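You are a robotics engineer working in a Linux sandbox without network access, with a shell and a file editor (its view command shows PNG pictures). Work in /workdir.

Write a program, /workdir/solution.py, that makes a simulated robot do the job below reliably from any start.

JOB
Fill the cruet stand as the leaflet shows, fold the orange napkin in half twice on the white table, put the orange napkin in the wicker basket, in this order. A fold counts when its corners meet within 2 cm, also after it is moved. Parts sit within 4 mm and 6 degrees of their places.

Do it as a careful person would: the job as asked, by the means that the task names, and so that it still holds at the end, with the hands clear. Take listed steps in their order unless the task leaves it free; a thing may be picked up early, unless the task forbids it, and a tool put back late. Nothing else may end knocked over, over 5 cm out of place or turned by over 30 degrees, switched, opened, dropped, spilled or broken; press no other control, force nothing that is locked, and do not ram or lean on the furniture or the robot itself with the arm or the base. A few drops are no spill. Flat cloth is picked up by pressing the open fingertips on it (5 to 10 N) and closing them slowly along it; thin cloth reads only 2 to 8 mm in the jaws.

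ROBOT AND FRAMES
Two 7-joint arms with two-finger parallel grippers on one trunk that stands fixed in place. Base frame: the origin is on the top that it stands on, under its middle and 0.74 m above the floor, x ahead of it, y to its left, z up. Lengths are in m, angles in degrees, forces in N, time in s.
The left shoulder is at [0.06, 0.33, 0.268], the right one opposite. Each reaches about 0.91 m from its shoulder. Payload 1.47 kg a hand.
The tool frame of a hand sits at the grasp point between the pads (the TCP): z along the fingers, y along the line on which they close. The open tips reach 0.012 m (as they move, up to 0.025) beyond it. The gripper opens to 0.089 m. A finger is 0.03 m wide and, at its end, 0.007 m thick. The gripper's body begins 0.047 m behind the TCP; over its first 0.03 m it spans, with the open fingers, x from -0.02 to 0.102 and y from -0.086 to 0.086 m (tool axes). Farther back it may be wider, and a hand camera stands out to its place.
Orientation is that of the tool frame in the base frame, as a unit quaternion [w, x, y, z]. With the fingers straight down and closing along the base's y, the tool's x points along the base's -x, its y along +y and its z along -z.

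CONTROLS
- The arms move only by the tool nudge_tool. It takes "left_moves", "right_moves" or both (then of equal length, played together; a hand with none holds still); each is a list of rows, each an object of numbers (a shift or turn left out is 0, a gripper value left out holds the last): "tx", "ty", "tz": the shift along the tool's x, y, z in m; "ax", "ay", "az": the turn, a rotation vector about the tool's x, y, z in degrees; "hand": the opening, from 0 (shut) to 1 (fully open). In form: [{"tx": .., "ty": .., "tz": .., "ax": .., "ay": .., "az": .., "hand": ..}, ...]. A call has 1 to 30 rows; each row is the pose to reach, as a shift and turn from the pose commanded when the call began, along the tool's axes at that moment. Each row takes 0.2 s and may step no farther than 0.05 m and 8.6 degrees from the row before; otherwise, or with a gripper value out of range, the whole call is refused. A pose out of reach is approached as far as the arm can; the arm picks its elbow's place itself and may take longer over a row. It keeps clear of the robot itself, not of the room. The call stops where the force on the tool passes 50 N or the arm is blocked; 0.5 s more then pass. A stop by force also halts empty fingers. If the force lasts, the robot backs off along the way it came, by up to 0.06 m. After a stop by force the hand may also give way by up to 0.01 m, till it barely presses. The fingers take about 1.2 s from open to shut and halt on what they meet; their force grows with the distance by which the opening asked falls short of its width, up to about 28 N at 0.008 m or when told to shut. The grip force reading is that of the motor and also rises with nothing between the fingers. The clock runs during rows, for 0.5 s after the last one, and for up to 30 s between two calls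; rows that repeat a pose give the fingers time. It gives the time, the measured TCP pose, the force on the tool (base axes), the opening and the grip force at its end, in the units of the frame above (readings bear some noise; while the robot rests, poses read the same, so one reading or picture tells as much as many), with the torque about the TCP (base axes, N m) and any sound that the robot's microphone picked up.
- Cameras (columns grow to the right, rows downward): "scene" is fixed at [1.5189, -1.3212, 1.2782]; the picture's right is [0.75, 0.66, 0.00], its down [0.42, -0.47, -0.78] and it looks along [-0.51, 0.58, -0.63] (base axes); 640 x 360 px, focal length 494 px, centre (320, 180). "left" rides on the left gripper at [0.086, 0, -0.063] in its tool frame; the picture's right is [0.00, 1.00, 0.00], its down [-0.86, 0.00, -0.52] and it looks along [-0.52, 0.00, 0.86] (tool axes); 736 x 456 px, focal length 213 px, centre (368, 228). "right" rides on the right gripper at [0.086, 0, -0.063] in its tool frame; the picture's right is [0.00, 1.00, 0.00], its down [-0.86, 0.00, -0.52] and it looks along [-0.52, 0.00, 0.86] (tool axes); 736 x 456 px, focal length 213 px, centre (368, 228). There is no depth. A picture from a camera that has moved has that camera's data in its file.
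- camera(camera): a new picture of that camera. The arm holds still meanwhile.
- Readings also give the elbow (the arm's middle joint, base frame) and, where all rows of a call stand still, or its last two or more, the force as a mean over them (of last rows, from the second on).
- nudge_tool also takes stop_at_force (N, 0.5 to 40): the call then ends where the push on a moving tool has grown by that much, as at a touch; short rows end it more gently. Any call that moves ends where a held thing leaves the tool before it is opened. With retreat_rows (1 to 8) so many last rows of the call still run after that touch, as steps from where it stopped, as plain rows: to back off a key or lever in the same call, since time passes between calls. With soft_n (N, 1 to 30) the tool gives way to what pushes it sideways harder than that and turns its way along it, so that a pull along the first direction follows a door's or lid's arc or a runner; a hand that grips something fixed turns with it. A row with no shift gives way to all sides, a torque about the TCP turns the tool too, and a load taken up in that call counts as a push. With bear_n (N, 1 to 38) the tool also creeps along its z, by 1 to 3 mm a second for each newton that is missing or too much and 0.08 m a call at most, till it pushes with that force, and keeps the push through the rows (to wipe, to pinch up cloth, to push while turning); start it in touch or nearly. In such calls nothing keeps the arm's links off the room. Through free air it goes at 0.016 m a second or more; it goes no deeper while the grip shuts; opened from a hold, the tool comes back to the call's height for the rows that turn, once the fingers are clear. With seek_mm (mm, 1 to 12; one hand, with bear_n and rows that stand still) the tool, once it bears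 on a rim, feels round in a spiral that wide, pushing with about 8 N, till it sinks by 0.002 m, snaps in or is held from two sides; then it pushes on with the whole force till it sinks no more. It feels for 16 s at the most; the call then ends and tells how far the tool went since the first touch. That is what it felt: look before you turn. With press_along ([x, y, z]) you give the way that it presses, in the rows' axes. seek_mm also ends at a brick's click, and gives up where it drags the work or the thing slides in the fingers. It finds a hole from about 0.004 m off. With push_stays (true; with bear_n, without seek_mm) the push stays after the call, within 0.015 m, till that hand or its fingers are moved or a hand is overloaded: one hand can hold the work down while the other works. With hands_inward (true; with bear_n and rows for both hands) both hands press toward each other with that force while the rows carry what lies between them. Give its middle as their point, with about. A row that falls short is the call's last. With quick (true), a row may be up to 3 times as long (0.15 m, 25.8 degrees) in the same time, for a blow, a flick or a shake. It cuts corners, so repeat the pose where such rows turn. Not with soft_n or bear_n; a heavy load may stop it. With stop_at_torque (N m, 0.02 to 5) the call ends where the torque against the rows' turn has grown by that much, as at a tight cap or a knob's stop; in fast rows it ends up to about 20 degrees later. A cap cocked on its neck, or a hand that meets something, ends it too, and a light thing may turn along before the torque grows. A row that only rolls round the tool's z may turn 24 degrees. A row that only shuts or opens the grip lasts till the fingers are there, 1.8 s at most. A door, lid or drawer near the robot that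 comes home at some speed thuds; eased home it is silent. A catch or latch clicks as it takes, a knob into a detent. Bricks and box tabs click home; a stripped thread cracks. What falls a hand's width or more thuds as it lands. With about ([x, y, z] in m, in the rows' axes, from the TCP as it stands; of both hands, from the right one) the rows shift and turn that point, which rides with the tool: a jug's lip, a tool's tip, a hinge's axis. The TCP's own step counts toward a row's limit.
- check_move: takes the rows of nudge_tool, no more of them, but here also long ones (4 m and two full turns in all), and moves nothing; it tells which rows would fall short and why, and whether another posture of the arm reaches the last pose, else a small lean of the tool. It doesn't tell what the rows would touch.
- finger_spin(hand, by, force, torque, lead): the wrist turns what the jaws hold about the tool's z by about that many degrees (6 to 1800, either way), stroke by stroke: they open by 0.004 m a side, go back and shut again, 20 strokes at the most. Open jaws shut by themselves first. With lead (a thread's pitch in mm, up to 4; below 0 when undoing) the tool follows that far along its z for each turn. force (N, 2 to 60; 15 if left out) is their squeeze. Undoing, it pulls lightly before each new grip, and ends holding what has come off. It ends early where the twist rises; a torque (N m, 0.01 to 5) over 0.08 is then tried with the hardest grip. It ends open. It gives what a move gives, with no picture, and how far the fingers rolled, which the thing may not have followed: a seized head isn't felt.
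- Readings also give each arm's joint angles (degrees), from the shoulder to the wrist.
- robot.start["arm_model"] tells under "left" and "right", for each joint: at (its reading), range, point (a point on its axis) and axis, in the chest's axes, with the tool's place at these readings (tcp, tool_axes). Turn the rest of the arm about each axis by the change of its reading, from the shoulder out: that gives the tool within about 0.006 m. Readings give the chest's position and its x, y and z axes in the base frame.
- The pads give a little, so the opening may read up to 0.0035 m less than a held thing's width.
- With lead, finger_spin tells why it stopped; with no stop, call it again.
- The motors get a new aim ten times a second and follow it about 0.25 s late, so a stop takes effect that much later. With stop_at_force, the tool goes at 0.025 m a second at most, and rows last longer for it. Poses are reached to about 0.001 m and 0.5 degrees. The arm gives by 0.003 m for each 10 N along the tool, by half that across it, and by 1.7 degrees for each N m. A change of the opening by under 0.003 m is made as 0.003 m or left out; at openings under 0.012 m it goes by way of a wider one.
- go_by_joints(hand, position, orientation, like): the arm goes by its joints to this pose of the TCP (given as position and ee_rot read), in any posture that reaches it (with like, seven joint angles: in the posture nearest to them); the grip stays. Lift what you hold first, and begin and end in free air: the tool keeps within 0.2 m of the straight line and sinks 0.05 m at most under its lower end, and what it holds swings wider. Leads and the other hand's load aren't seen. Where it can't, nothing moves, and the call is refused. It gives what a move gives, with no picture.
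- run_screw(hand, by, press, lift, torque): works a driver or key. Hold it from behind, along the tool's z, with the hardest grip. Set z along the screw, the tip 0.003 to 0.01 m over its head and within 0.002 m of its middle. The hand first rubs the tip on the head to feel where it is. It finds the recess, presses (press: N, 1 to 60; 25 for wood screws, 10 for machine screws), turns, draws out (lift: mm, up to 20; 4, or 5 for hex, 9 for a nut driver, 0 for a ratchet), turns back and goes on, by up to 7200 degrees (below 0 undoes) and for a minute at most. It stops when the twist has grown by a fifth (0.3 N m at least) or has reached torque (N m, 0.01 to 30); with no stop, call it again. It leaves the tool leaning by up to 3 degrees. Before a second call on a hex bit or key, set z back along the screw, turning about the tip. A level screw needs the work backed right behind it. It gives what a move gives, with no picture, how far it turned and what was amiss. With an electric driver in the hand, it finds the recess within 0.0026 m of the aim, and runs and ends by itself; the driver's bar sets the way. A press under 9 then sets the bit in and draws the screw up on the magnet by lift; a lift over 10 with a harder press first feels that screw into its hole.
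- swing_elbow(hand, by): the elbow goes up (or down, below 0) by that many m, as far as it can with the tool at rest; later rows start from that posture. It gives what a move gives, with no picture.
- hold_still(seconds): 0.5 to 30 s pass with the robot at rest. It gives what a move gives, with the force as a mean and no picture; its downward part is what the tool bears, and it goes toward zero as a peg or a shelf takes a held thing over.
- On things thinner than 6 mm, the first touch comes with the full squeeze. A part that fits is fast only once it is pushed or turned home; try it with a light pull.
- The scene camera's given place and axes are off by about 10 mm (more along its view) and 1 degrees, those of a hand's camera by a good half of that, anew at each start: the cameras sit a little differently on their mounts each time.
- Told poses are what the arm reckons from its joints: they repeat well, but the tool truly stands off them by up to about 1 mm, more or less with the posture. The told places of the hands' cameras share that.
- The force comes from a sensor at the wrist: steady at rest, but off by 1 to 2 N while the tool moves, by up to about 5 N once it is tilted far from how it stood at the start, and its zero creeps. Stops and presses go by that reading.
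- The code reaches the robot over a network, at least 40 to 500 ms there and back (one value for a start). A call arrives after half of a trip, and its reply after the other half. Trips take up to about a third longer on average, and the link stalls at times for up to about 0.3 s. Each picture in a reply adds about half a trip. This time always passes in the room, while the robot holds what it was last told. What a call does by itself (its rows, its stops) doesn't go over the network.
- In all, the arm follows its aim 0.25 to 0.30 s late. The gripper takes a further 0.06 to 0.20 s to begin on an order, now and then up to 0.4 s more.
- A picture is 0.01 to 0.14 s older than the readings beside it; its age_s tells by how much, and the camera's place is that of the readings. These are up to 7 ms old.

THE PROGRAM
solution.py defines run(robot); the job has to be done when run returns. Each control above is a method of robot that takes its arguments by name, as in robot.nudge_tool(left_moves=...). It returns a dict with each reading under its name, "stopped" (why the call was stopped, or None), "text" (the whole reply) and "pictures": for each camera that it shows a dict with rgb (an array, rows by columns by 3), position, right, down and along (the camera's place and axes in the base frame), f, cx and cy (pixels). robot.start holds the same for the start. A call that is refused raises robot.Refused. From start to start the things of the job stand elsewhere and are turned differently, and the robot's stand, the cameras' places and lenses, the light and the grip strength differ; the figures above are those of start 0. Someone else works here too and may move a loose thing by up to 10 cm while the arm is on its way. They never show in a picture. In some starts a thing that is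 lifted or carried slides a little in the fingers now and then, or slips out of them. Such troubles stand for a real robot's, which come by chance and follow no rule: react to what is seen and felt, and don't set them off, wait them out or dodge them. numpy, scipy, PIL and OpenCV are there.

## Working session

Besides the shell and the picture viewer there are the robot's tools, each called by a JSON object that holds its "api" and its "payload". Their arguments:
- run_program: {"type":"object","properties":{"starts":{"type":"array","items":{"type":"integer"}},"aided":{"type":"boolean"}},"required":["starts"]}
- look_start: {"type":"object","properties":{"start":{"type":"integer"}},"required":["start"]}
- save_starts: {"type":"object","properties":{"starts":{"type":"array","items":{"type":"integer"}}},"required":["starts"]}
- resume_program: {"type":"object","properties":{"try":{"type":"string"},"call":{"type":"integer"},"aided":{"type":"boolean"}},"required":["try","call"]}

Start 0 reads:
time_s: 0.0
left_position: [0.3589, 0.1569, 0.3452]
left_ee_rot: [0.0, -0.001, 1.0, 0.0]
left_wrist_force: [0.0, 0.0, 0.0]
left_torque: [0.0, 0.0, 0.0]
left_opening: 0.0888
left_finger_force: 0.1
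left_joint angles: [61.6, -28.7, -23.7, 122.1, -11.2, 84.6, -138.4]
left_elbow: [0.032, 0.427, 0.5481]
right_position: [0.3288, -0.627, 0.3484]
right_ee_rot: [-0.003, 0.001, 1.0, 0.0]
right_wrist_force: [0.0, 0.0, 0.0]
right_torque: [0.0, 0.0, 0.0]
right_opening: 0.0888
right_finger_force: 0.1
right_joint angles: [1.9, -20.8, -40.7, 112.2, -13.6, 84.3, 144.7]
right_elbow: [-0.0059, -0.3659, 0.5561]
chest position: [-0.0001, -0.0, 0.2679]
chest axes: [[1.0, 0.0004, 0.0], [-0.0004, 1.0, 0.0], [0.0, 0.0, 1.0]]
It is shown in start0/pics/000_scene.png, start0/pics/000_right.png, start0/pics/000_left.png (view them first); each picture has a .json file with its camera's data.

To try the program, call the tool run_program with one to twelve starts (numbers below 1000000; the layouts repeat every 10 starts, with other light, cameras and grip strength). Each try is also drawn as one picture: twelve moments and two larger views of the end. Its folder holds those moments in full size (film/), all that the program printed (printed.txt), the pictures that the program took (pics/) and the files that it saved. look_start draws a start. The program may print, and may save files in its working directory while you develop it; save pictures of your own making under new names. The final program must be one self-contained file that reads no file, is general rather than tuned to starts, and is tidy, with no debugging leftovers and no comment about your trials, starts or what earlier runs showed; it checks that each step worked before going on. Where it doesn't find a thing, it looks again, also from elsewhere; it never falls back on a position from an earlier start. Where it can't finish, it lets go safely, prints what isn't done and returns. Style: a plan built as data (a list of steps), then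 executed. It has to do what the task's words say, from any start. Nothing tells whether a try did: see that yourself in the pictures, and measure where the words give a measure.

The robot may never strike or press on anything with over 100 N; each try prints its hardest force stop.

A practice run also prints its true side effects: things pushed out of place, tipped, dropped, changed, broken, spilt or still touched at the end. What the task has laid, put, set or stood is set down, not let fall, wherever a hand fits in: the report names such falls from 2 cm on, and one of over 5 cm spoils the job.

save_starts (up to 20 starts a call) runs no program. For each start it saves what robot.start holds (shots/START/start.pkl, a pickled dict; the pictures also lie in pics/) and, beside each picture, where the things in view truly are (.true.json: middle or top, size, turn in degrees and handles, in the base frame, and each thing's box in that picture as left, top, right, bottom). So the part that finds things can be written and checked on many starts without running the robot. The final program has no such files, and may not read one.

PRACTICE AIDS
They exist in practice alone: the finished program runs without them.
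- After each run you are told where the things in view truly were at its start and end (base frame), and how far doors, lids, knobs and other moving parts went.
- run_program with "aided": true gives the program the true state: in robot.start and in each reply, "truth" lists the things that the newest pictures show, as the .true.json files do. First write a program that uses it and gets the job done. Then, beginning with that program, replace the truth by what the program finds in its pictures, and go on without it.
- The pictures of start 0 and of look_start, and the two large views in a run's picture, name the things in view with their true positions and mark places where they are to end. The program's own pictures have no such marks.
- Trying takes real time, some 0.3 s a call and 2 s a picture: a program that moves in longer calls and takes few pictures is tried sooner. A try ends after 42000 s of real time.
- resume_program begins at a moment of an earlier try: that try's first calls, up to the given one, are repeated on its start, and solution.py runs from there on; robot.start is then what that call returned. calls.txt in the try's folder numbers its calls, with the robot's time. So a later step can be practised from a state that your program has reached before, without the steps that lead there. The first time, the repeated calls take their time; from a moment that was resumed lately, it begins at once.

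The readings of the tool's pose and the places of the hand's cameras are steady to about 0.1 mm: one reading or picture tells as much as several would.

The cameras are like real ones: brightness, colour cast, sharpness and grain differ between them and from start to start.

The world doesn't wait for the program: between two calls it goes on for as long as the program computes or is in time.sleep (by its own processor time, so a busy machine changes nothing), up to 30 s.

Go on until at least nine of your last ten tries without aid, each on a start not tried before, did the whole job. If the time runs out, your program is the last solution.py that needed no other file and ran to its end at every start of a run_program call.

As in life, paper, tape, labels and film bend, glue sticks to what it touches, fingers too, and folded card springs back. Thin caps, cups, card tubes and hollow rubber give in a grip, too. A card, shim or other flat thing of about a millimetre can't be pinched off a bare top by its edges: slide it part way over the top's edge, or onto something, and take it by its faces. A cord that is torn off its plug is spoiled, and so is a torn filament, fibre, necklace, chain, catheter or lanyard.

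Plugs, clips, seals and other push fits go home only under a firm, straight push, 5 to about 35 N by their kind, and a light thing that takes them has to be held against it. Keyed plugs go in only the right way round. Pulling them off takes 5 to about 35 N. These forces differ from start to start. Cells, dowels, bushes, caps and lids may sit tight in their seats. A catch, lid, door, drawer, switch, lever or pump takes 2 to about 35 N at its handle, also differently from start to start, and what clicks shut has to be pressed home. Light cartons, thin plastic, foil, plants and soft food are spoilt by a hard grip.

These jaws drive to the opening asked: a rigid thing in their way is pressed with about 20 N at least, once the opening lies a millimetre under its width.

```bash
cd /workdir; ls -laR . | head -50; for f in start0/pics/*.json; do echo $f; cat $f; echo; done; nproc; free -g; python3 -V; pip list 2>/dev/null
```

```text
.:
total 16
drwxr-xr-x  4 agent agent 4096 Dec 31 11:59 .
drwxr-xr-x 22 root  root  4096 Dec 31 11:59 ..
drwxr-xr-x  2 agent agent 4096 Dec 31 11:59 pics
drwxr-xr-x  3 agent agent 4096 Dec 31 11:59 start0

./pics:
total 8
drwxr-xr-x 2 agent agent 4096 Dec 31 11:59 .
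drwxr-xr-x 4 agent agent 4096 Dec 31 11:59 ..

./start0:
total 12
drwxr-xr-x 3 agent agent 4096 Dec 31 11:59 .
drwxr-xr-x 4 agent agent 4096 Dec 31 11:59 ..
drwxr-xr-x 2 agent agent 4096 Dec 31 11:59 pics

./start0/pics:
total 1384
drwxr-xr-x 2 agent agent   4096 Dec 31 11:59 .
drwxr-xr-x 3 agent agent   4096 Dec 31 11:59 ..
-rw-r--r-- 1 agent agent    197 Jan  1  1970 000_left.json
-rw-r--r-- 1 agent agent 418632 Jan  1  1970 000_left.png
-rw-r--r-- 1 agent agent    198 Jan  1  1970 000_right.json
-rw-r--r-- 1 agent agent 558221 Jan  1  1970 000_right.png
-rw-r--r-- 1 agent agent    198 Jan  1  1970 000_scene.json
-rw-r--r-- 1 agent agent 412099 Jan  1  1970 000_scene.png
start0/pics/000_left.json
{"position": [0.2731, 0.1571, 0.4094], "right": [-0.0001, 1.0, -0.0009], "down": [0.8558, 0.0005, 0.5173], "along": [0.5173, -0.0007, -0.8558], "f": 212.8, "cx": 368.0, "cy": 228.0, "age_s": 0.031}
start0/pics/000_right.json
{"position": [0.2429, -0.6267, 0.4118], "right": [0.0029, 1.0, -0.0012], "down": [0.8582, -0.0019, 0.5132], "along": [0.5132, -0.0025, -0.8582], "f": 212.8, "cx": 368.0, "cy": 228.0, "age_s": 0.018}
start0/pics/000_scene.json
{"position": [1.5189, -1.3212, 1.2782], "right": [0.7516, 0.6597, 0.0], "down": [0.4159, -0.4738, -0.7762], "along": [-0.5121, 0.5834, -0.6304], "f": 494.5, "cx": 320.0, "cy": 180.0, "age_s": 0.044}
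2
               total        used        free      shared  buff/cache   available
Mem:               3           0           3           0           0           3
Swap:              0           0           0
Python 3.13.15
```

View /workdir/start0/pics/000_scene.png

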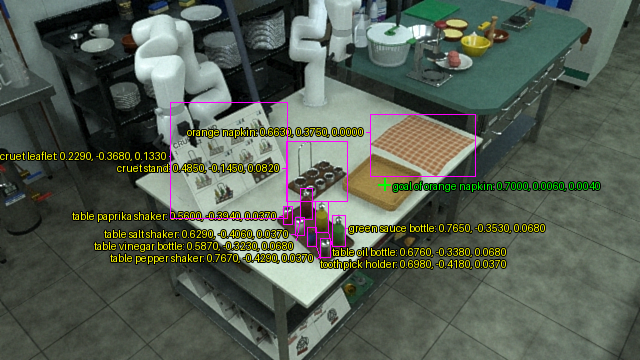

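View /workdir/start0/pics/000_right.png

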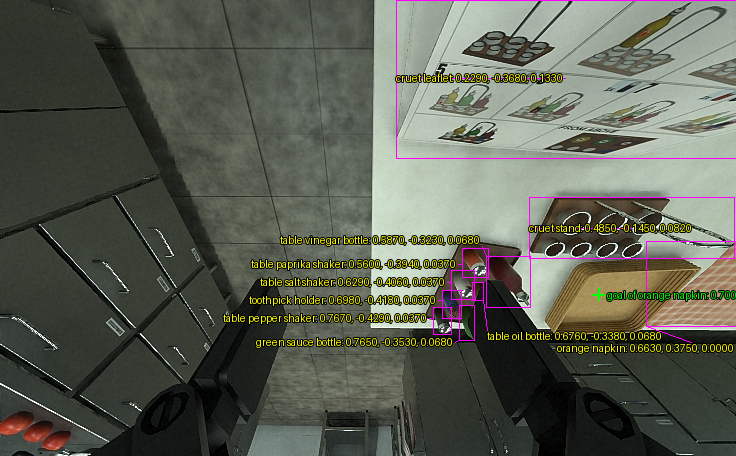

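View /workdir/start0/pics/000_left.png

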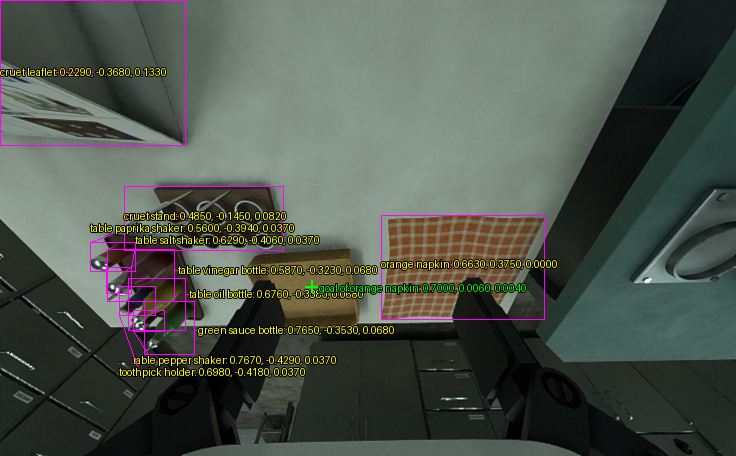

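{"api": "save_starts", "payload": {"starts": [0,1,2,3,4,5,6,7,8,9,10,11,12,13,14,15,16,17,18,19]}}

```text
shots/0: start.pkl, pics/000_scene.true.json, pics/000_right.true.json, pics/000_left.true.json
shots/1: start.pkl, pics/000_scene.true.json, pics/000_right.true.json, pics/000_left.true.json
shots/2: start.pkl, pics/000_scene.true.json, pics/000_right.true.json, pics/000_left.true.json
shots/3: start.pkl, pics/000_scene.true.json, pics/000_right.true.json, pics/000_left.true.json
shots/4: start.pkl, pics/000_scene.true.json, pics/000_right.true.json, pics/000_left.true.json
shots/5: start.pkl, pics/000_scene.true.json, pics/000_right.true.json, pics/000_left.true.json
shots/6: start.pkl, pics/000_scene.true.json, pics/000_right.true.json, pics/000_left.true.json
shots/7: start.pkl, pics/000_scene.true.json, pics/000_right.true.json, pics/000_left.true.json
shots/8: start.pkl, pics/000_scene.true.json, pics/000_right.true.json, pics/000_left.true.json
shots/9: start.pkl, pics/000_scene.true.json, pics/000_right.true.json, pics/000_left.true.json
shots/10: start.pkl, pics/000_scene.true.json, pics/000_right.true.json, pics/000_left.true.json
shots/11: start.pkl, pics/000_scene.true.json, pics/000_right.true.json, pics/000_left.true.json
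shots/12: start.pkl, pics/000_scene.true.json, pics/000_right.true.json, pics/000_left.true.json
shots/13: start.pkl, pics/000_scene.true.json, pics/000_right.true.json, pics/000_left.true.json
shots/14: start.pkl, pics/000_scene.true.json, pics/000_right.true.json, pics/000_left.true.json
shots/15: start.pkl, pics/000_scene.true.json, pics/000_right.true.json, pics/000_left.true.json
shots/16: start.pkl, pics/000_scene.true.json, pics/000_right.true.json, pics/000_left.true.json
shots/17: start.pkl, pics/000_scene.true.json, pics/000_right.true.json, pics/000_left.true.json
shots/18: start.pkl, pics/000_scene.true.json, pics/000_right.true.json, pics/000_left.true.json
shots/19: start.pkl, pics/000_scene.true.json, pics/000_right.true.json, pics/000_left.true.json
```

```bash
cd /workdir; ls -R shots | head -40; python3 -c "
import numpy, scipy, cv2, PIL
print(numpy.__version__, scipy.__version__, cv2.__version__, PIL.__version__)
import matplotlib
"
```

```text
shots:
0
1
10
11
12
13
14
15
16
17
18
19
2
3
4
5
6
7
8
9

shots/0:
pics
start.pkl

shots/0/pics:
000_left.json
000_left.png
000_left.true.json
000_right.json
000_right.png
000_right.true.json
000_scene.json
000_scene.png
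000_scene.true.json

shots/1:
pics
start.pkl
2.3.5 1.16.1 4.12.0 12.3.0Traceback (most recent call last):
  File "<string>", line 4, in <module>
    import matplotlib
ModuleNotFoundError: No module named 'matplotlib'
```

```bash
cd /workdir; cat shots/0/pics/000_scene.true.json; echo; python3 -c "
import pickle
s=pickle.load(open('shots/0/start.pkl','rb'))
for k,v in s.items():
    if k=='pictures':
        for c,p in v.items(): print(c,{a:(b if a!='rgb' else b.shape) for a,b in p.items()})
    else: print(k,':',v)
"
```

```text
{"time_s": 0.0, "things": [{"name": "cruet stand", "centre": [0.485, -0.145, 0.082], "size": [0.22, 0.136, 0.163], "yaw": 90.0, "tilt": 0, "foot_top_z": [0.0, 0.163], "box": [286, 141, 347, 201]}, {"name": "table oil bottle", "centre": [0.676, -0.338, 0.068], "size": [0.045, 0.045, 0.128], "yaw": 81.0, "tilt": 0, "foot_top_z": [0.004, 0.132], "box": [315, 201, 328, 232]}, {"name": "green sauce bottle", "centre": [0.765, -0.353, 0.068], "size": [0.045, 0.045, 0.128], "yaw": 81.0, "tilt": 0, "foot_top_z": [0.004, 0.132], "box": [332, 215, 345, 246]}, {"name": "table vinegar bottle", "centre": [0.587, -0.323, 0.068], "size": [0.045, 0.045, 0.128], "yaw": 81.0, "tilt": 0, "foot_top_z": [0.004, 0.132], "box": [300, 188, 312, 219]}, {"name": "table salt shaker", "centre": [0.629, -0.406, 0.037], "size": [0.032, 0.032, 0.066], "yaw": 81.0, "tilt": 0, "foot_top_z": [0.004, 0.07], "box": [295, 217, 304, 235]}, {"name": "table pepper shaker", "centre": [0.767, -0.429, 0.037], "size": [0.032, 0.032, 0.066], "yaw": 81.0, "tilt": 0, "foot_top_z": [0.004, 0.07], "box": [320, 238, 330, 257]}, {"name": "table paprika shaker", "centre": [0.56, -0.394, 0.037], "size": [0.032, 0.032, 0.066], "yaw": 81.0, "tilt": 0, "foot_top_z": [0.004, 0.07], "box": [283, 206, 292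, 224]}, {"name": "toothpick holder", "centre": [0.698, -0.418, 0.037], "size": [0.032, 0.032, 0.066], "yaw": 81.0, "tilt": 0, "foot_top_z": [0.004, 0.07], "box": [307, 227, 316, 246]}, {"name": "orange napkin", "centre": [0.663, 0.375, 0.0], "corners": [[0.497, 0.547, 0.001], [0.496, 0.203, 0.001], [0.838, 0.196, 0.001], [0.839, 0.54, 0.001]], "top_z": 0.002, "own_corners": [[0.838, 0.196, 0.001], [0.839, 0.54, 0.001], [0.497, 0.547, 0.001], [0.496, 0.203, 0.001]], "lies_open": 1.0, "box": [370, 114, 475, 176]}, {"name": "white table", "top": [0.39, -0.025, 0.0], "size": [1.19, 0.93], "yaw": 90.0}, {"name": "wicker basket inside", "top": [0.7, 0.006, 0.004], "size": [0.228, 0.228], "yaw": 94.0}, {"name": "cruet leaflet", "centre": [0.229, -0.368, 0.133], "size": [0.42, 0.193, 0.265], "yaw": 86.0, "tilt": 0, "foot_top_z": [0.0, 0.265], "box": [170, 102, 287, 218]}]}
stopped : None
text : time_s: 0.0
left_position: [0.3589, 0.1569, 0.3452]
left_ee_rot: [0.0, -0.001, 1.0, 0.0]
left_wrist_force: [0.0, 0.0, 0.0]
left_torque: [0.0, 0.0, 0.0]
left_opening: 0.0888
left_finger_force: 0.1
left_joint angles: [61.6, -28.7, -23.7, 122.1, -11.2, 84.6, -138.4]
left_elbow: [0.032, 0.427, 0.5481]
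right_position: [0.3288, -0.627, 0.3484]
right_ee_rot: [-0.003, 0.001, 1.0, 0.0]
right_wrist_force: [0.0, 0.0, 0.0]
right_torque: [0.0, 0.0, 0.0]
right_opening: 0.0888
right_finger_force: 0.1
right_joint angles: [1.9, -20.8, -40.7, 112.2, -13.6, 84.3, 144.7]
right_elbow: [-0.0059, -0.3659, 0.5561]
chest position: [-0.0001, -0.0, 0.2679]
chest axes: [[1.0, 0.0004, 0.0], [-0.0004, 1.0, 0.0], [0.0, 0.0, 1.0]]
time_s : 0.0
left_position : [0.3589, 0.1569, 0.3452]
left_ee_rot : [0.0, -0.001, 1.0, 0.0]
left_wrist_force : [0.0, 0.0, 0.0]
left_torque : [0.0, 0.0, 0.0]
left_opening : 0.0888
left_finger_force : 0.1
left_joint angles : [61.6, -28.7, -23.7, 122.1, -11.2, 84.6, -138.4]
left_elbow : [0.032, 0.427, 0.5481]
right_position : [0.3288, -0.627, 0.3484]
right_ee_rot : [-0.003, 0.001, 1.0, 0.0]
right_wrist_force : [0.0, 0.0, 0.0]
right_torque : [0.0, 0.0, 0.0]
right_opening : 0.0888
right_finger_force : 0.1
right_joint angles : [1.9, -20.8, -40.7, 112.2, -13.6, 84.3, 144.7]
right_elbow : [-0.0059, -0.3659, 0.5561]
chest position : [-0.0001, -0.0, 0.2679]
chest axes : [[1.0, 0.0004, 0.0], [-0.0004, 1.0, 0.0], [0.0, 0.0, 1.0]]
scene {'position': array([ 1.5189, -1.3212,  1.2782]), 'right': array([0.7516, 0.6597, 0.    ]), 'down': array([ 0.4159, -0.4738, -0.7762]), 'along': array([-0.5121,  0.5834, -0.6304]), 'f': 494.5, 'cx': 320.0, 'cy': 180.0, 'age_s': 0.044, 'rgb': (360, 640, 3)}
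right {'position': array([ 0.2429, -0.6267,  0.4118]), 'right': array([ 0.0029,  1.    , -0.0012]), 'down': array([ 0.8582, -0.0019,  0.5132]), 'along': array([ 0.5132, -0.0025, -0.8582]), 'f': 212.8, 'cx': 368.0, 'cy': 228.0, 'age_s': 0.018, 'rgb': (456, 736, 3)}
left {'position': array([0.2731, 0.1571, 0.4094]), 'right': array([-1.e-04,  1.e+00, -9.e-04]), 'down': array([8.558e-01, 5.000e-04, 5.173e-01]), 'along': array([ 5.173e-01, -7.000e-04, -8.558e-01]), 'f': 212.8, 'cx': 368.0, 'cy': 228.0, 'age_s': 0.031, 'rgb': (456, 736, 3)}
arm_model : {'left': {'at': [61.58, -28.7, -23.72, 122.07, -11.2, 84.64, -138.4], 'range': [[-175.0, 175.0], [-116.0, 118.0], [-175.0, 175.0], [-3.0, 181.0], [-175.0, 175.0], [-95.0, 178.0], [-175.0, 175.0]], 'point': [[0.06, 0.33, 0.0], [0.06, 0.33, 0.0], [-0.007, 0.4538, 0.257], [0.0317, 0.4267, 0.2801], [0.3021, 0.207, 0.3239], [0.3021, 0.207, 0.3239], [0.359, 0.1566, 0.2269]], 'axis': [[0.0, 0.0, -1.0], [0.8795, 0.4759, 0.0], [0.2285, -0.4224, -0.8771], [0.6373, 0.746, -0.1932], [-0.745, 0.6605, 0.0932], [0.6634, 0.7482, 0.0002], [-0.0003, 0.0, 1.0]], 'slides': [False, False, False, False, False, False, False], 'tcp': [0.359, 0.1566, 0.0771], 'tool_axes': [[-1.0, -0.0006, -0.0003], [-0.0006, 1.0, 0.0], [0.0003, 0.0, -1.0]]}, 'right': {'at': [1.91, -20.82, -40.68, 112.21, -13.61, 84.25, 144.71], 'range': [[-175.0, 175.0], [-116.0, 118.0], [-175.0, 175.0], [-3.0, 181.0], [-175.0, 175.0], [-95.0, 178.0], [-175.0, 175.0]], 'point': [[0.06, -0.33, 0.0], [0.06, -0.33, 0.0], [-0.0441, -0.3335, 0.2739], [-0.0057, -0.3664, 0.2881], [0.2677, -0.5832, 0.3275], [0.2677, -0.5832, 0.3275], [0.3292, -0.6272, 0.2302]], 'axis': [[0.0, 0.0, 1.0], [-0.0334, 0.9994, 0.0], [-0.3552, -0.0119, 0.9347], [0.5835, 0.7783, 0.2317], [0.8104, -0.5767, -0.1038], [0.5796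, 0.8149, -0.0025], [-0.0045, 0.0001, -1.0]], 'slides': [False, False, False, False, False, False, False], 'tcp': [0.3285, -0.6272, 0.0804], 'tool_axes': [[-1.0, 0.0023, 0.0045], [0.0023, 1.0, 0.0001], [-0.0045, 0.0001, -1.0]]}}
```

```bash
cd /workdir; mkdir -p dev view; cat > dev/mont.py <<'E'
import cv2, numpy as np, sys
def mont(ims, cols):
    h=max(i.shape[0] for i in ims); w=max(i.shape[1] for i in ims)
    rows=(len(ims)+cols-1)//cols
    o=np.zeros((rows*h,cols*w,3),np.uint8)
    for k,i in enumerate(ims):
        o[k//cols*h:k//cols*h+i.shape[0],k%cols*w:k%cols*w+i.shape[1]]=i
    return o
E
python3 -c "
import sys; sys.path.insert(0,'dev')
from mont import *
ims=[]
for s in range(10):
    i=cv2.imread(f'shots/{s}/pics/000_scene.png'); cv2.putText(i,str(s),(5,25),0,1,(0,255,255),2); ims.append(i)
cv2.imwrite('view/scenes_a.png',mont(ims[:6],2)); cv2.imwrite('view/scenes_b.png',mont(ims[6:],2))
"
```

```text
(no output)
```

View /workdir/view/scenes_a.png

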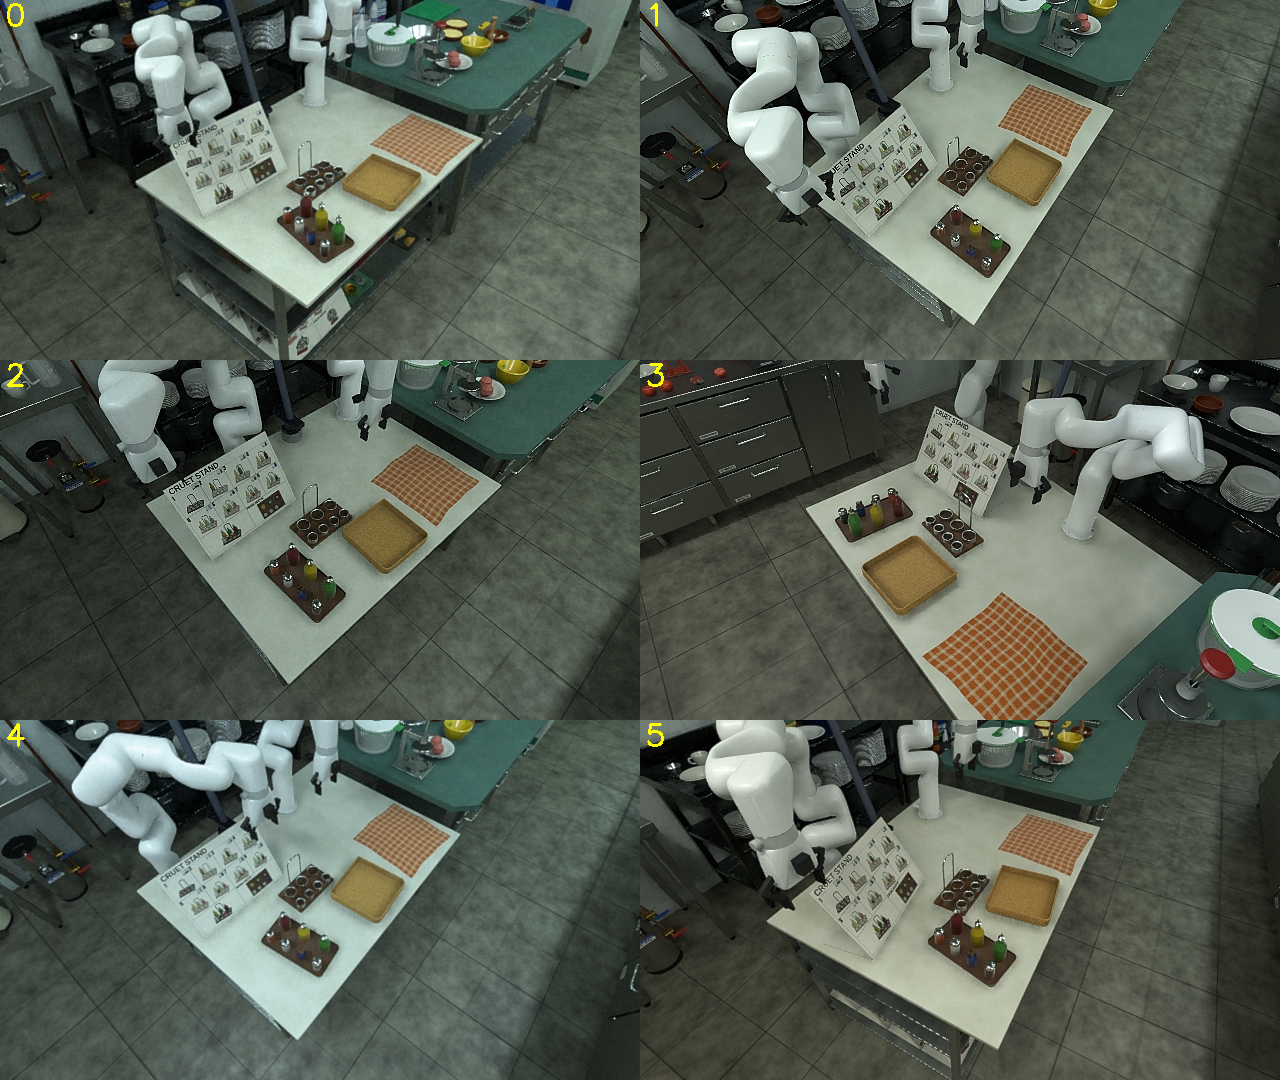

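View /workdir/view/scenes_b.png

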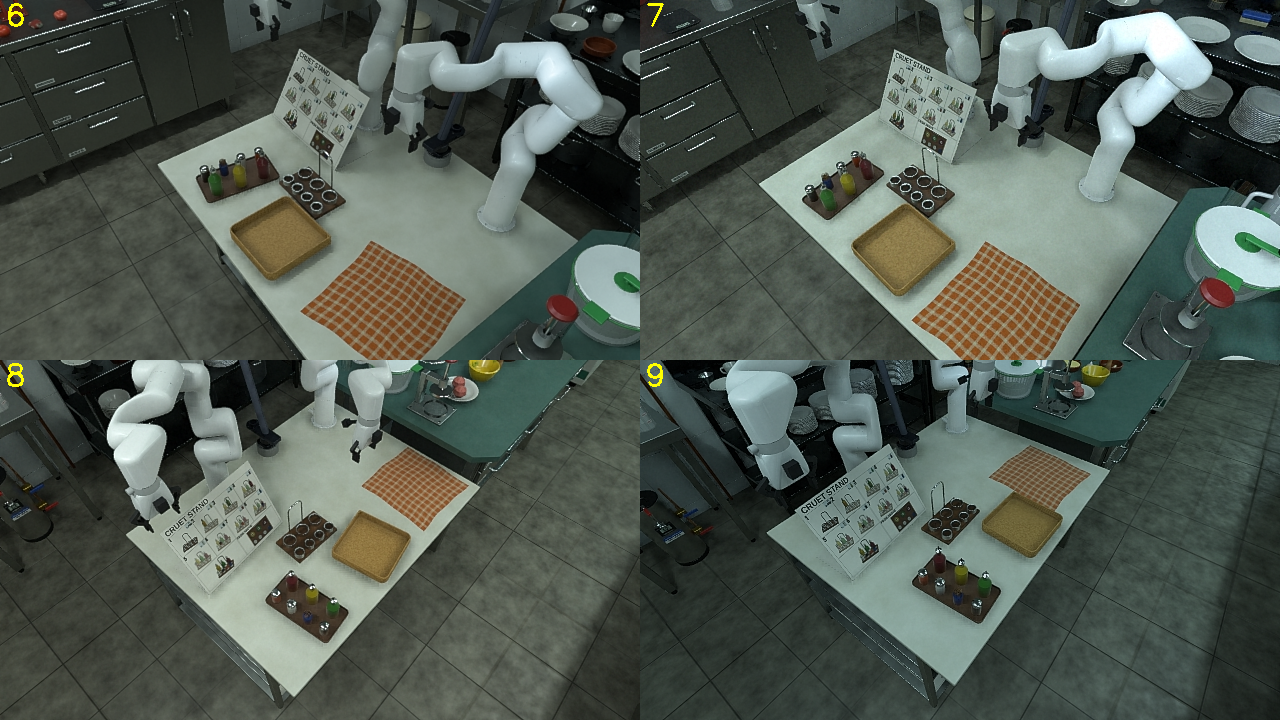

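```bash
cd /workdir; python3 -c "
import json,pickle,collections
T=collections.defaultdict(list)
for s in range(20):
    d={}
    for c in ['scene','left','right']:
        for t in json.load(open(f'shots/{s}/pics/000_{c}.true.json'))['things']: d[t['name']]=t
    for n,t in d.items(): T[n].append((s,t))
for n,l in T.items():
    print(n)
    for s,t in l:
        if s<12: print('  ',s,t.get('centre',t.get('top')),t.get('size'),t.get('yaw'),t.get('corners',''),t.get('top_z',''))
for s in range(20):
    st=pickle.load(open(f'shots/{s}/start.pkl','rb'))
    print(s,st['left_position'],st['right_position'],st['chest position'],st['pictures']['scene']['position'],st['pictures']['scene']['f'],st['pictures']['left']['f'],st['pictures']['right']['f'], st['left_joint angles'], st['right_joint angles'])
"
```

```text
cruet stand
   0 [0.485, -0.145, 0.082] [0.22, 0.136, 0.163] 90.0  
   1 [0.485, -0.045, 0.082] [0.22, 0.136, 0.163] 90.0  
   2 [0.485, -0.249, 0.082] [0.22, 0.136, 0.163] 91.0  
   3 [0.466, 0.052, 0.082] [0.22, 0.136, 0.163] 91.0  
   4 [0.485, 0.005, 0.082] [0.22, 0.136, 0.163] 90.0  
   5 [0.485, -0.095, 0.082] [0.22, 0.136, 0.163] 90.0  
   6 [0.485, -0.145, 0.082] [0.22, 0.136, 0.163] 90.0  
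   7 [0.485, -0.145, 0.082] [0.22, 0.136, 0.163] 90.0  
   8 [0.472, -0.242, 0.082] [0.22, 0.136, 0.163] 89.0  
   9 [0.464, -0.236, 0.082] [0.22, 0.136, 0.163] 92.0  
   10 [0.485, -0.145, 0.082] [0.22, 0.136, 0.163] 90.0  
   11 [0.485, -0.045, 0.082] [0.22, 0.136, 0.163] 90.0  
table oil bottle
   0 [0.676, -0.338, 0.068] [0.045, 0.045, 0.128] 81.0  
   1 [0.684, -0.261, 0.068] [0.045, 0.045, 0.128] 88.0  
   2 [0.639, -0.441, 0.068] [0.045, 0.045, 0.128] 93.0  
   3 [0.665, -0.168, 0.068] [0.045, 0.045, 0.128] 87.0  
   4 [0.636, -0.18, 0.068] [0.045, 0.045, 0.128] 98.0  
   5 [0.651, -0.292, 0.068] [0.045, 0.045, 0.128] 80.0  
   6 [0.662, -0.338, 0.068] [0.045, 0.045, 0.128] 80.0  
   7 [0.654, -0.334, 0.068] [0.045, 0.045, 0.128] 94.0  
   8 [0.676, -0.435, 0.068] [0.045, 0.045, 0.128] 96.0  
   9 [0.669, -0.44, 0.068] [0.045, 0.045, 0.128] 94.0  
   10 [0.676, -0.338, 0.068] [0.045, 0.045, 0.128] 81.0  
   11 [0.684, -0.261, 0.068] [0.045, 0.045, 0.128] 88.0  
green sauce bottle
   0 [0.765, -0.353, 0.068] [0.045, 0.045, 0.128] 81.0  
   1 [0.774, -0.265, 0.068] [0.045, 0.045, 0.128] 88.0  
   2 [0.729, -0.436, 0.068] [0.045, 0.045, 0.128] 93.0  
   3 [0.755, -0.174, 0.068] [0.045, 0.045, 0.128] 87.0  
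   4 [0.725, -0.168, 0.068] [0.045, 0.045, 0.128] 98.0  
   5 [0.739, -0.307, 0.068] [0.045, 0.045, 0.128] 80.0  
   6 [0.75, -0.353, 0.068] [0.045, 0.045, 0.128] 80.0  
   7 [0.744, -0.328, 0.068] [0.045, 0.045, 0.128] 94.0  
   8 [0.765, -0.425, 0.068] [0.045, 0.045, 0.128] 96.0  
   9 [0.759, -0.433, 0.068] [0.045, 0.045, 0.128] 94.0  
   10 [0.765, -0.353, 0.068] [0.045, 0.045, 0.128] 81.0  
   11 [0.774, -0.265, 0.068] [0.045, 0.045, 0.128] 88.0  
table vinegar bottle
   0 [0.587, -0.323, 0.068] [0.045, 0.045, 0.128] 81.0  
   1 [0.594, -0.257, 0.068] [0.045, 0.045, 0.128] 88.0  
   2 [0.549, -0.446, 0.068] [0.045, 0.045, 0.128] 93.0  
   3 [0.575, -0.163, 0.068] [0.045, 0.045, 0.128] 87.0  
   4 [0.547, -0.192, 0.068] [0.045, 0.045, 0.128] 98.0  
   5 [0.562, -0.276, 0.068] [0.045, 0.045, 0.128] 80.0  
   6 [0.573, -0.323, 0.068] [0.045, 0.045, 0.128] 80.0  
   7 [0.565, -0.341, 0.068] [0.045, 0.045, 0.128] 94.0  
   8 [0.586, -0.445, 0.068] [0.045, 0.045, 0.128] 96.0  
   9 [0.579, -0.446, 0.068] [0.045, 0.045, 0.128] 94.0  
   10 [0.587, -0.323, 0.068] [0.045, 0.045, 0.128] 81.0  
   11 [0.594, -0.257, 0.068] [0.045, 0.045, 0.128] 88.0  
table salt shaker
   0 [0.629, -0.406, 0.037] [0.032, 0.032, 0.066] 81.0  
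   1 [0.646, -0.334, 0.037] [0.032, 0.032, 0.066] 88.0  
   2 [0.608, -0.518, 0.037] [0.032, 0.032, 0.066] 93.0  
   3 [0.626, -0.241, 0.037] [0.032, 0.032, 0.066] 87.0  
   4 [0.611, -0.259, 0.037] [0.032, 0.032, 0.066] 98.0  
   5 [0.603, -0.36, 0.037] [0.032, 0.032, 0.066] 80.0  
   6 [0.615, -0.406, 0.037] [0.032, 0.032, 0.066] 80.0  
   7 [0.625, -0.412, 0.037] [0.032, 0.032, 0.066] 94.0  
   8 [0.649, -0.514, 0.037] [0.032, 0.032, 0.066] 96.0  
   9 [0.639, -0.517, 0.037] [0.032, 0.032, 0.066] 94.0  
   10 [0.629, -0.406, 0.037] [0.032, 0.032, 0.066] 81.0  
   11 [0.646, -0.334, 0.037] [0.032, 0.032, 0.066] 88.0  
table pepper shaker
   0 [0.767, -0.429, 0.037] [0.032, 0.032, 0.066] 81.0  
   1 [0.785, -0.34, 0.037] [0.032, 0.032, 0.066] 88.0  
   2 [0.748, -0.51, 0.037] [0.032, 0.032, 0.066] 93.0  
   3 [0.766, -0.249, 0.037] [0.032, 0.032, 0.066] 87.0  
   4 [0.75, -0.241, 0.037] [0.032, 0.032, 0.066] 98.0  
   5 [0.741, -0.384, 0.037] [0.032, 0.032, 0.066] 80.0  
   6 [0.753, -0.429, 0.037] [0.032, 0.032, 0.066] 80.0  
   7 [0.764, -0.402, 0.037] [0.032, 0.032, 0.066] 94.0  
   8 [0.788, -0.498, 0.037] [0.032, 0.032, 0.066] 96.0  
   9 [0.779, -0.507, 0.037] [0.032, 0.032, 0.066] 94.0  
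   10 [0.767, -0.429, 0.037] [0.032, 0.032, 0.066] 81.0  
   11 [0.785, -0.34, 0.037] [0.032, 0.032, 0.066] 88.0  
table paprika shaker
   0 [0.56, -0.394, 0.037] [0.032, 0.032, 0.066] 81.0  
   1 [0.576, -0.331, 0.037] [0.032, 0.032, 0.066] 88.0  
   2 [0.538, -0.521, 0.037] [0.032, 0.032, 0.066] 93.0  
   3 [0.556, -0.237, 0.037] [0.032, 0.032, 0.066] 87.0  
   4 [0.542, -0.269, 0.037] [0.032, 0.032, 0.066] 98.0  
   5 [0.534, -0.348, 0.037] [0.032, 0.032, 0.066] 80.0  
   6 [0.546, -0.395, 0.037] [0.032, 0.032, 0.066] 80.0  
   7 [0.555, -0.416, 0.037] [0.032, 0.032, 0.066] 94.0  
   8 [0.58, -0.521, 0.037] [0.032, 0.032, 0.066] 96.0  
   9 [0.57, -0.522, 0.037] [0.032, 0.032, 0.066] 94.0  
   10 [0.56, -0.394, 0.037] [0.032, 0.032, 0.066] 81.0  
   11 [0.576, -0.331, 0.037] [0.032, 0.032, 0.066] 88.0  
toothpick holder
   0 [0.698, -0.418, 0.037] [0.032, 0.032, 0.066] 81.0  
   1 [0.716, -0.337, 0.037] [0.032, 0.032, 0.066] 88.0  
   2 [0.678, -0.514, 0.037] [0.032, 0.032, 0.066] 93.0  
   3 [0.696, -0.245, 0.037] [0.032, 0.032, 0.066] 87.0  
   4 [0.68, -0.25, 0.037] [0.032, 0.032, 0.066] 98.0  
   5 [0.672, -0.372, 0.037] [0.032, 0.032, 0.066] 80.0  
   6 [0.684, -0.418, 0.037] [0.032, 0.032, 0.066] 80.0  
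   7 [0.694, -0.407, 0.037] [0.032, 0.032, 0.066] 94.0  
   8 [0.719, -0.506, 0.037] [0.032, 0.032, 0.066] 96.0  
   9 [0.709, -0.512, 0.037] [0.032, 0.032, 0.066] 94.0  
   10 [0.698, -0.418, 0.037] [0.032, 0.032, 0.066] 81.0  
   11 [0.716, -0.337, 0.037] [0.032, 0.032, 0.066] 88.0  
orange napkin
   0 [0.663, 0.375, 0.0] None None [[0.497, 0.547, 0.001], [0.496, 0.203, 0.001], [0.838, 0.196, 0.001], [0.839, 0.54, 0.001]] 0.002
   1 [0.612, 0.437, 0.0] None None [[0.433, 0.595, 0.001], [0.459, 0.252, 0.001], [0.8, 0.272, 0.001], [0.774, 0.615, 0.001]] 0.002
   2 [0.619, 0.246, 0.0] None None [[0.442, 0.407, 0.001], [0.463, 0.064, 0.001], [0.805, 0.078, 0.001], [0.784, 0.421, 0.001]] 0.002
   3 [0.645, 0.561, 0.0] None None [[0.461, 0.714, 0.001], [0.497, 0.372, 0.001], [0.838, 0.402, 0.001], [0.802, 0.743, 0.001]] 0.002
   4 [0.647, 0.527, 0.0] None None [[0.472, 0.363, 0.001], [0.813, 0.339, 0.001], [0.831, 0.683, 0.001], [0.49, 0.707, 0.001]] 0.002
   5 [0.665, 0.389, 0.0] None None [[0.492, 0.223, 0.001], [0.834, 0.204, 0.001], [0.846, 0.547, 0.001], [0.505, 0.567, 0.001]] 0.002
   6 [0.582, 0.348, 0.0] None None [[0.381, 0.478, 0.001], [0.458, 0.143, 0.001], [0.793, 0.213, 0.001], [0.716, 0.548, 0.001]] 0.002
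   7 [0.653, 0.349, 0.0] None None [[0.479, 0.513, 0.001], [0.494, 0.17, 0.001], [0.836, 0.179, 0.001], [0.821, 0.522, 0.001]] 0.002
   8 [0.638, 0.286, 0.0] None None [[0.466, 0.119, 0.001], [0.808, 0.102, 0.001], [0.818, 0.445, 0.001], [0.477, 0.463, 0.001]] 0.002
   9 [0.611, 0.243, 0.0] None None [[0.432, 0.084, 0.001], [0.772, 0.051, 0.001], [0.798, 0.394, 0.001], [0.458, 0.427, 0.001]] 0.002
   10 [0.663, 0.375, 0.0] None None [[0.497, 0.547, 0.001], [0.496, 0.203, 0.001], [0.838, 0.196, 0.001], [0.839, 0.54, 0.001]] 0.002
   11 [0.612, 0.437, 0.0] None None [[0.433, 0.595, 0.001], [0.459, 0.252, 0.001], [0.8, 0.272, 0.001], [0.774, 0.615, 0.001]] 0.002
white table
   0 [0.39, -0.025, 0.0] [1.19, 0.93] 90.0  
   1 [0.39, 0.075, 0.0] [1.19, 0.93] 90.0  
   2 [0.39, -0.125, 0.0] [1.19, 0.93] 90.0  
   3 [0.39, 0.175, 0.0] [1.19, 0.93] 90.0  
   4 [0.39, 0.125, 0.0] [1.19, 0.93] 90.0  
   5 [0.39, 0.025, 0.0] [1.19, 0.93] 90.0  
   6 [0.39, -0.025, 0.0] [1.19, 0.93] 90.0  
   7 [0.39, -0.025, 0.0] [1.19, 0.93] 90.0  
   8 [0.39, -0.125, 0.0] [1.19, 0.93] 90.0  
   9 [0.39, -0.125, 0.0] [1.19, 0.93] 90.0  
   10 [0.39, -0.025, 0.0] [1.19, 0.93] 90.0  
   11 [0.39, 0.075, 0.0] [1.19, 0.93] 90.0  
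wicker basket inside
   0 [0.7, 0.006, 0.004] [0.228, 0.228] 94.0  
   1 [0.693, 0.087, 0.004] [0.228, 0.228] 91.0  
   2 [0.699, -0.117, 0.004] [0.228, 0.228] 88.0  
   3 [0.71, 0.126, 0.004] [0.228, 0.228] 93.0  
   4 [0.699, 0.159, 0.004] [0.228, 0.228] 95.0  
   5 [0.706, -0.007, 0.004] [0.228, 0.228] 98.0  
   6 [0.693, -0.042, 0.004] [0.228, 0.228] 92.0  
   7 [0.694, -0.009, 0.004] [0.228, 0.228] 88.0  
   8 [0.697, -0.11, 0.004] [0.228, 0.228] 100.0  
   9 [0.706, -0.089, 0.004] [0.228, 0.228] 88.0  
   10 [0.7, 0.006, 0.004] [0.228, 0.228] 94.0  
   11 [0.693, 0.087, 0.004] [0.228, 0.228] 91.0  
cruet leaflet
   0 [0.229, -0.368, 0.133] [0.42, 0.193, 0.265] 86.0  
   1 [0.27, -0.297, 0.133] [0.42, 0.193, 0.265] 90.0  
   2 [0.239, -0.46, 0.133] [0.42, 0.193, 0.265] 93.0  
   4 [0.252, -0.215, 0.133] [0.42, 0.193, 0.265] 87.0  
   5 [0.249, -0.325, 0.133] [0.42, 0.193, 0.265] 100.0  
   6 [0.254, -0.394, 0.133] [0.42, 0.193, 0.265] 90.0  
   8 [0.269, -0.472, 0.133] [0.42, 0.193, 0.265] 95.0  
   9 [0.261, -0.465, 0.133] [0.42, 0.193, 0.265] 93.0  
   10 [0.229, -0.368, 0.133] [0.42, 0.193, 0.265] 86.0  
   11 [0.27, -0.297, 0.133] [0.42, 0.193, 0.265] 90.0  
wicker basket
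   2 [0.699, -0.117, 0.019] [0.24, 0.24, 0.038] 88.0  
   8 [0.697, -0.11, 0.019] [0.24, 0.24, 0.038] 100.0  
   10 [0.7, 0.006, 0.019] [0.24, 0.24, 0.038] 94.0  
brown cruet tray
0 [0.3589, 0.1569, 0.3452] [0.3288, -0.627, 0.3484] [-0.0001, -0.0, 0.2679] [ 1.5189 -1.3212  1.2782] 494.5 212.8 212.8 [61.6, -28.7, -23.7, 122.1, -11.2, 84.6, -138.4] [1.9, -20.8, -40.7, 112.2, -13.6, 84.3, 144.7]
1 [0.3444, 0.1854, 0.3679] [0.369, -0.5847, 0.3608] [-0.0001, -0.0001, 0.2682] [ 0.9404 -0.6714  1.1221] 318.5 212.8 212.8 [61.2, -33.8, -23.4, 121.4, -13.0, 90.3, -138.6] [-50.0, -15.0, 8.9, 110.5, 2.3, 84.3, 138.4]
2 [0.4626, 0.0229, 0.2891] [0.2743, -0.6682, 0.3518] [0.0001, -0.0, 0.268] [ 1.0626 -0.7783  1.0618] 325.1 212.8 212.8 [27.9, 5.4, 9.9, 100.5, -0.9, 74.1, -141.9] [-27.4, -16.8, -25.5, 112.0, -7.1, 83.4, 129.0]
3 [0.3623, 0.2877, 0.3195] [0.4029, -0.5369, 0.2948] [-0.0001, -0.0001, 0.2679] [1.0503 0.8657 1.0641] 383.5 212.8 212.8 [69.9, -50.5, -39.7, 130.4, -29.6, 92.2, -139.2] [-63.9, -17.5, 28.6, 121.5, 8.6, 74.2, 141.3]
4 [0.372, 0.2752, 0.3147] [0.3849, -0.0724, 0.3581] [0.0, -0.0001, 0.268] [ 1.0118 -0.5262  1.098 ] 308.6 212.8 212.8 [78.8, -53.0, -43.9, 129.2, -33.6, 93.7, -133.7] [36.7, -12.2, 1.5, 108.5, 0.3, 83.7, -141.8]
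5 [0.3508, 0.174, 0.352] [0.3485, -0.608, 0.3905] [-0.0001, 0.0001, 0.2681] [ 0.9328 -0.9006  0.9283] 328.3 212.8 212.8 [52.7, -30.4, -17.9, 123.1, -9.0, 86.1, -142.2] [-32.6, -14.0, -9.5, 104.6, -2.3, 89.3, 138.2]
6 [0.37, 0.1286, 0.3795] [0.3262, -0.6292, 0.3657] [-0.0004, -0.0001, 0.268] [1.2064 0.8439 1.2965] 494.5 212.8 212.8 [51.9, -21.0, -14.7, 112.1, -5.3, 88.2, -141.7] [-45.3, -14.7, -2.6, 109.6, -0.6, 85.1, 132.3]
7 [0.3696, 0.1296, 0.3665] [0.4058, -0.7138, 0.3523] [-0.0, 0.0001, 0.2678] [1.0581 0.5806 1.1113] 395.1 212.8 212.8 [52.2, -21.6, -15.1, 114.8, -5.6, 86.2, -141.6] [-24.8, 8.7, -25.8, 87.0, 3.8, 85.2, 129.3]
8 [0.5069, 0.0364, 0.2946] [0.278, -0.6659, 0.3759] [0.0002, 0.0, 0.2679] [ 1.1185 -0.9251  1.4035] 408.3 212.8 212.8 [10.2, 12.1, 26.2, 92.4, -5.5, 76.8, -142.9] [-36.3, -15.1, -17.4, 107.6, -4.5, 87.0, 127.1]
9 [0.3861, 0.061, 0.3287] [0.2788, -0.6656, 0.3575] [-0.0002, 0.0, 0.268] [ 1.0326 -0.9259  0.9563] 318.4 212.8 212.8 [36.8, -10.9, 2.5, 112.1, 0.5, 78.9, -141.0] [-49.4, -15.0, -6.4, 111.1, -1.7, 83.8, 124.6]
10 [0.3816, 0.0878, 0.2925] [0.3287, -0.6266, 0.3249] [-0.0, 0.0001, 0.268] [ 0.7777 -1.0269  0.8725] 336.4 212.8 212.8 [48.1, -14.9, -9.8, 121.6, -2.6, 73.1, -140.6] [-45.4, -15.2, -2.1, 116.8, -0.6, 78.6, 132.7]
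11 [0.3358, 0.2016, 0.355] [0.3684, -0.5848, 0.3772] [-0.0001, -0.0001, 0.268] [ 1.0116 -1.1749  1.1002] 453.4 212.8 212.8 [68.2, -40.2, -28.4, 125.5, -17.8, 91.1, -134.5] [-46.4, -14.4, 5.7, 107.4, 1.6, 87.1, 139.2]
12 [0.317, 0.0478, 0.3961] [0.2749, -0.668, 0.3301] [0.0, 0.0001, 0.2678] [ 1.0293 -0.8537  1.0238] 315.7 212.8 212.8 [42.0, -17.1, 4.5, 106.7, 1.4, 90.5, -133.5] [-2.6, -23.3, -44.9, 115.4, -16.4, 81.9, 137.3]
13 [0.3594, 0.2919, 0.3469] [0.3841, -0.0763, 0.3911] [0.0, -0.0, 0.2679] [ 1.0589 -0.64    0.9019] 319.9 212.8 212.8 [79.6, -56.0, -40.9, 125.0, -33.3, 101.0, -133.2] [39.5, -11.8, -1.2, 102.7, -0.3, 89.1, -141.7]
14 [0.4007, 0.2318, 0.306] [0.388, -0.0534, 0.2973] [-0.0002, -0.0002, 0.268] [ 1.2025 -1.4376  1.182 ] 494.5 212.8 212.8 [69.6, -34.6, -40.9, 126.5, -22.1, 81.7, -142.5] [35.9, -9.7, 3.8, 116.0, 0.7, 73.7, -140.5]
15 [0.3654, 0.1403, 0.3407] [0.4318, -0.6882, 0.3745] [0.0, 0.0, 0.2681] [ 1.0995 -0.5753  1.1729] 359.7 212.8 212.8 [61.4, -25.6, -23.1, 120.8, -9.8, 83.0, -138.5] [-30.1, 9.1, -15.7, 82.2, 2.4, 89.1, 134.4]
16 [0.3724, 0.1199, 0.3768] [0.3265, -0.6291, 0.3376] [-0.0001, 0.0, 0.2678] [ 0.8624 -0.6647  1.1892] 298.4 212.8 212.8 [50.9, -19.5, -13.5, 111.5, -4.5, 87.6, -141.7] [-45.7, -15.2, -2.2, 114.7, -0.6, 80.5, 132.2]
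17 [0.3655, 0.1405, 0.3593] [0.328, -0.6279, 0.3366] [-0.0001, 0.0001, 0.2679] [0.9785 0.6123 1.1249] 374.0 212.8 212.8 [61.1, -24.9, -22.5, 117.4, -9.3, 85.9, -138.8] [0.9, -21.0, -40.4, 114.4, -13.6, 82.2, 144.4]
18 [0.3824, 0.0817, 0.3322] [0.2781, -0.6656, 0.3241] [0.0001, 0.0001, 0.2681] [0.9003 0.5086 1.1704] 352.0 212.8 212.8 [42.3, -14.0, -4.1, 114.4, -1.0, 79.7, -141.4] [-53.8, -15.3, -2.8, 117.0, -0.7, 78.4, 123.6]
19 [0.379, 0.1001, 0.2899] [0.2793, -0.6653, 0.393] [-0.0, -0.0001, 0.268] [ 1.238  -1.1471  1.1384] 434.9 212.8 212.8 [49.3, -16.9, -11.8, 123.7, -3.6, 72.9, -141.0] [-52.0, -13.9, -4.1, 104.3, -0.9, 89.4, 124.0]
```

{"api": "look_start", "payload": {"start": 3}}

```text
time_s: 0.0
left_position: [0.3623, 0.2877, 0.3195]
left_ee_rot: [0.0, 0.0, 1.0, 0.001]
left_wrist_force: [0.0, 0.0, 0.0]
left_torque: [0.0, 0.0, 0.0]
left_opening: 0.0889
left_finger_force: 0.1
left_joint angles: [69.9, -50.5, -39.7, 130.4, -29.6, 92.2, -139.2]
left_elbow: [0.022, 0.5301, 0.4858]
right_position: [0.4029, -0.5369, 0.2948]
right_ee_rot: [0.0, 0.0, 1.0, 0.0]
right_wrist_force: [0.0, 0.0, 0.0]
right_torque: [0.0, 0.0, 0.0]
right_opening: 0.0889
right_finger_force: 0.0
right_joint angles: [-63.9, -17.5, 28.6, 121.5, 8.6, 74.2, 141.3]
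right_elbow: [0.063, -0.2791, 0.561]
chest position: [-0.0001, -0.0001, 0.2679]
chest axes: [[1.0, 0.0004, 0.0], [-0.0004, 1.0, 0.0], [0.0, 0.0, 1.0]]
pictures: runs/002_start3/pics/000_scene.png, runs/002_start3/pics/000_right.png, runs/002_start3/pics/000_left.png
```

View /workdir/runs/002_start3/pics/000_scene.png

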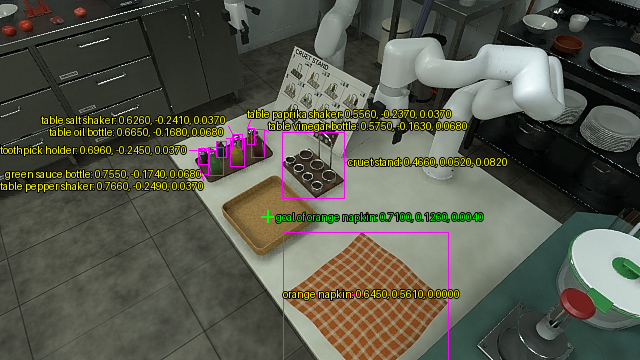

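```bash
cd /workdir; grep -l "brown cruet tray" shots/*/pics/*.true.json | head -2; python3 -c "
import json,glob
for f in glob.glob('shots/*/pics/*.true.json'):
    for t in json.load(open(f))['things']:
        if 'tray' in t['name']: print(f,t)
"; python3 -c "
import sys; sys.path.insert(0,'dev')
from mont import *
ims=[]
for s in [1,3,5,7]:
    i=cv2.imread(f'shots/{s}/pics/000_right.png'); cv2.putText(i,str(s),(5,25),0,1,(0,255,255),2); ims.append(i)
cv2.imwrite('view/r.png',mont(ims,2))
"
```

```text
shots/14/pics/000_left.true.json
shots/14/pics/000_right.true.json
shots/14/pics/000_scene.true.json {'name': 'brown cruet tray', 'centre': [0.64, -0.213, 0.006], 'size': [0.15, 0.28, 0.012], 'yaw': 98.0, 'tilt': 0, 'foot_top_z': [0.0, 0.012], 'box': [267, 211, 351, 252]}
shots/14/pics/000_right.true.json {'name': 'brown cruet tray', 'centre': [0.64, -0.213, 0.006], 'size': [0.15, 0.28, 0.012], 'yaw': 98.0, 'tilt': 0, 'foot_top_z': [0.0, 0.012], 'box': [240, 215, 342, 316]}
shots/14/pics/000_left.true.json {'name': 'brown cruet tray', 'centre': [0.64, -0.213, 0.006], 'size': [0.15, 0.28, 0.012], 'yaw': 98.0, 'tilt': 0, 'foot_top_z': [0.0, 0.012], 'box': [93, 210, 230, 310]}
```

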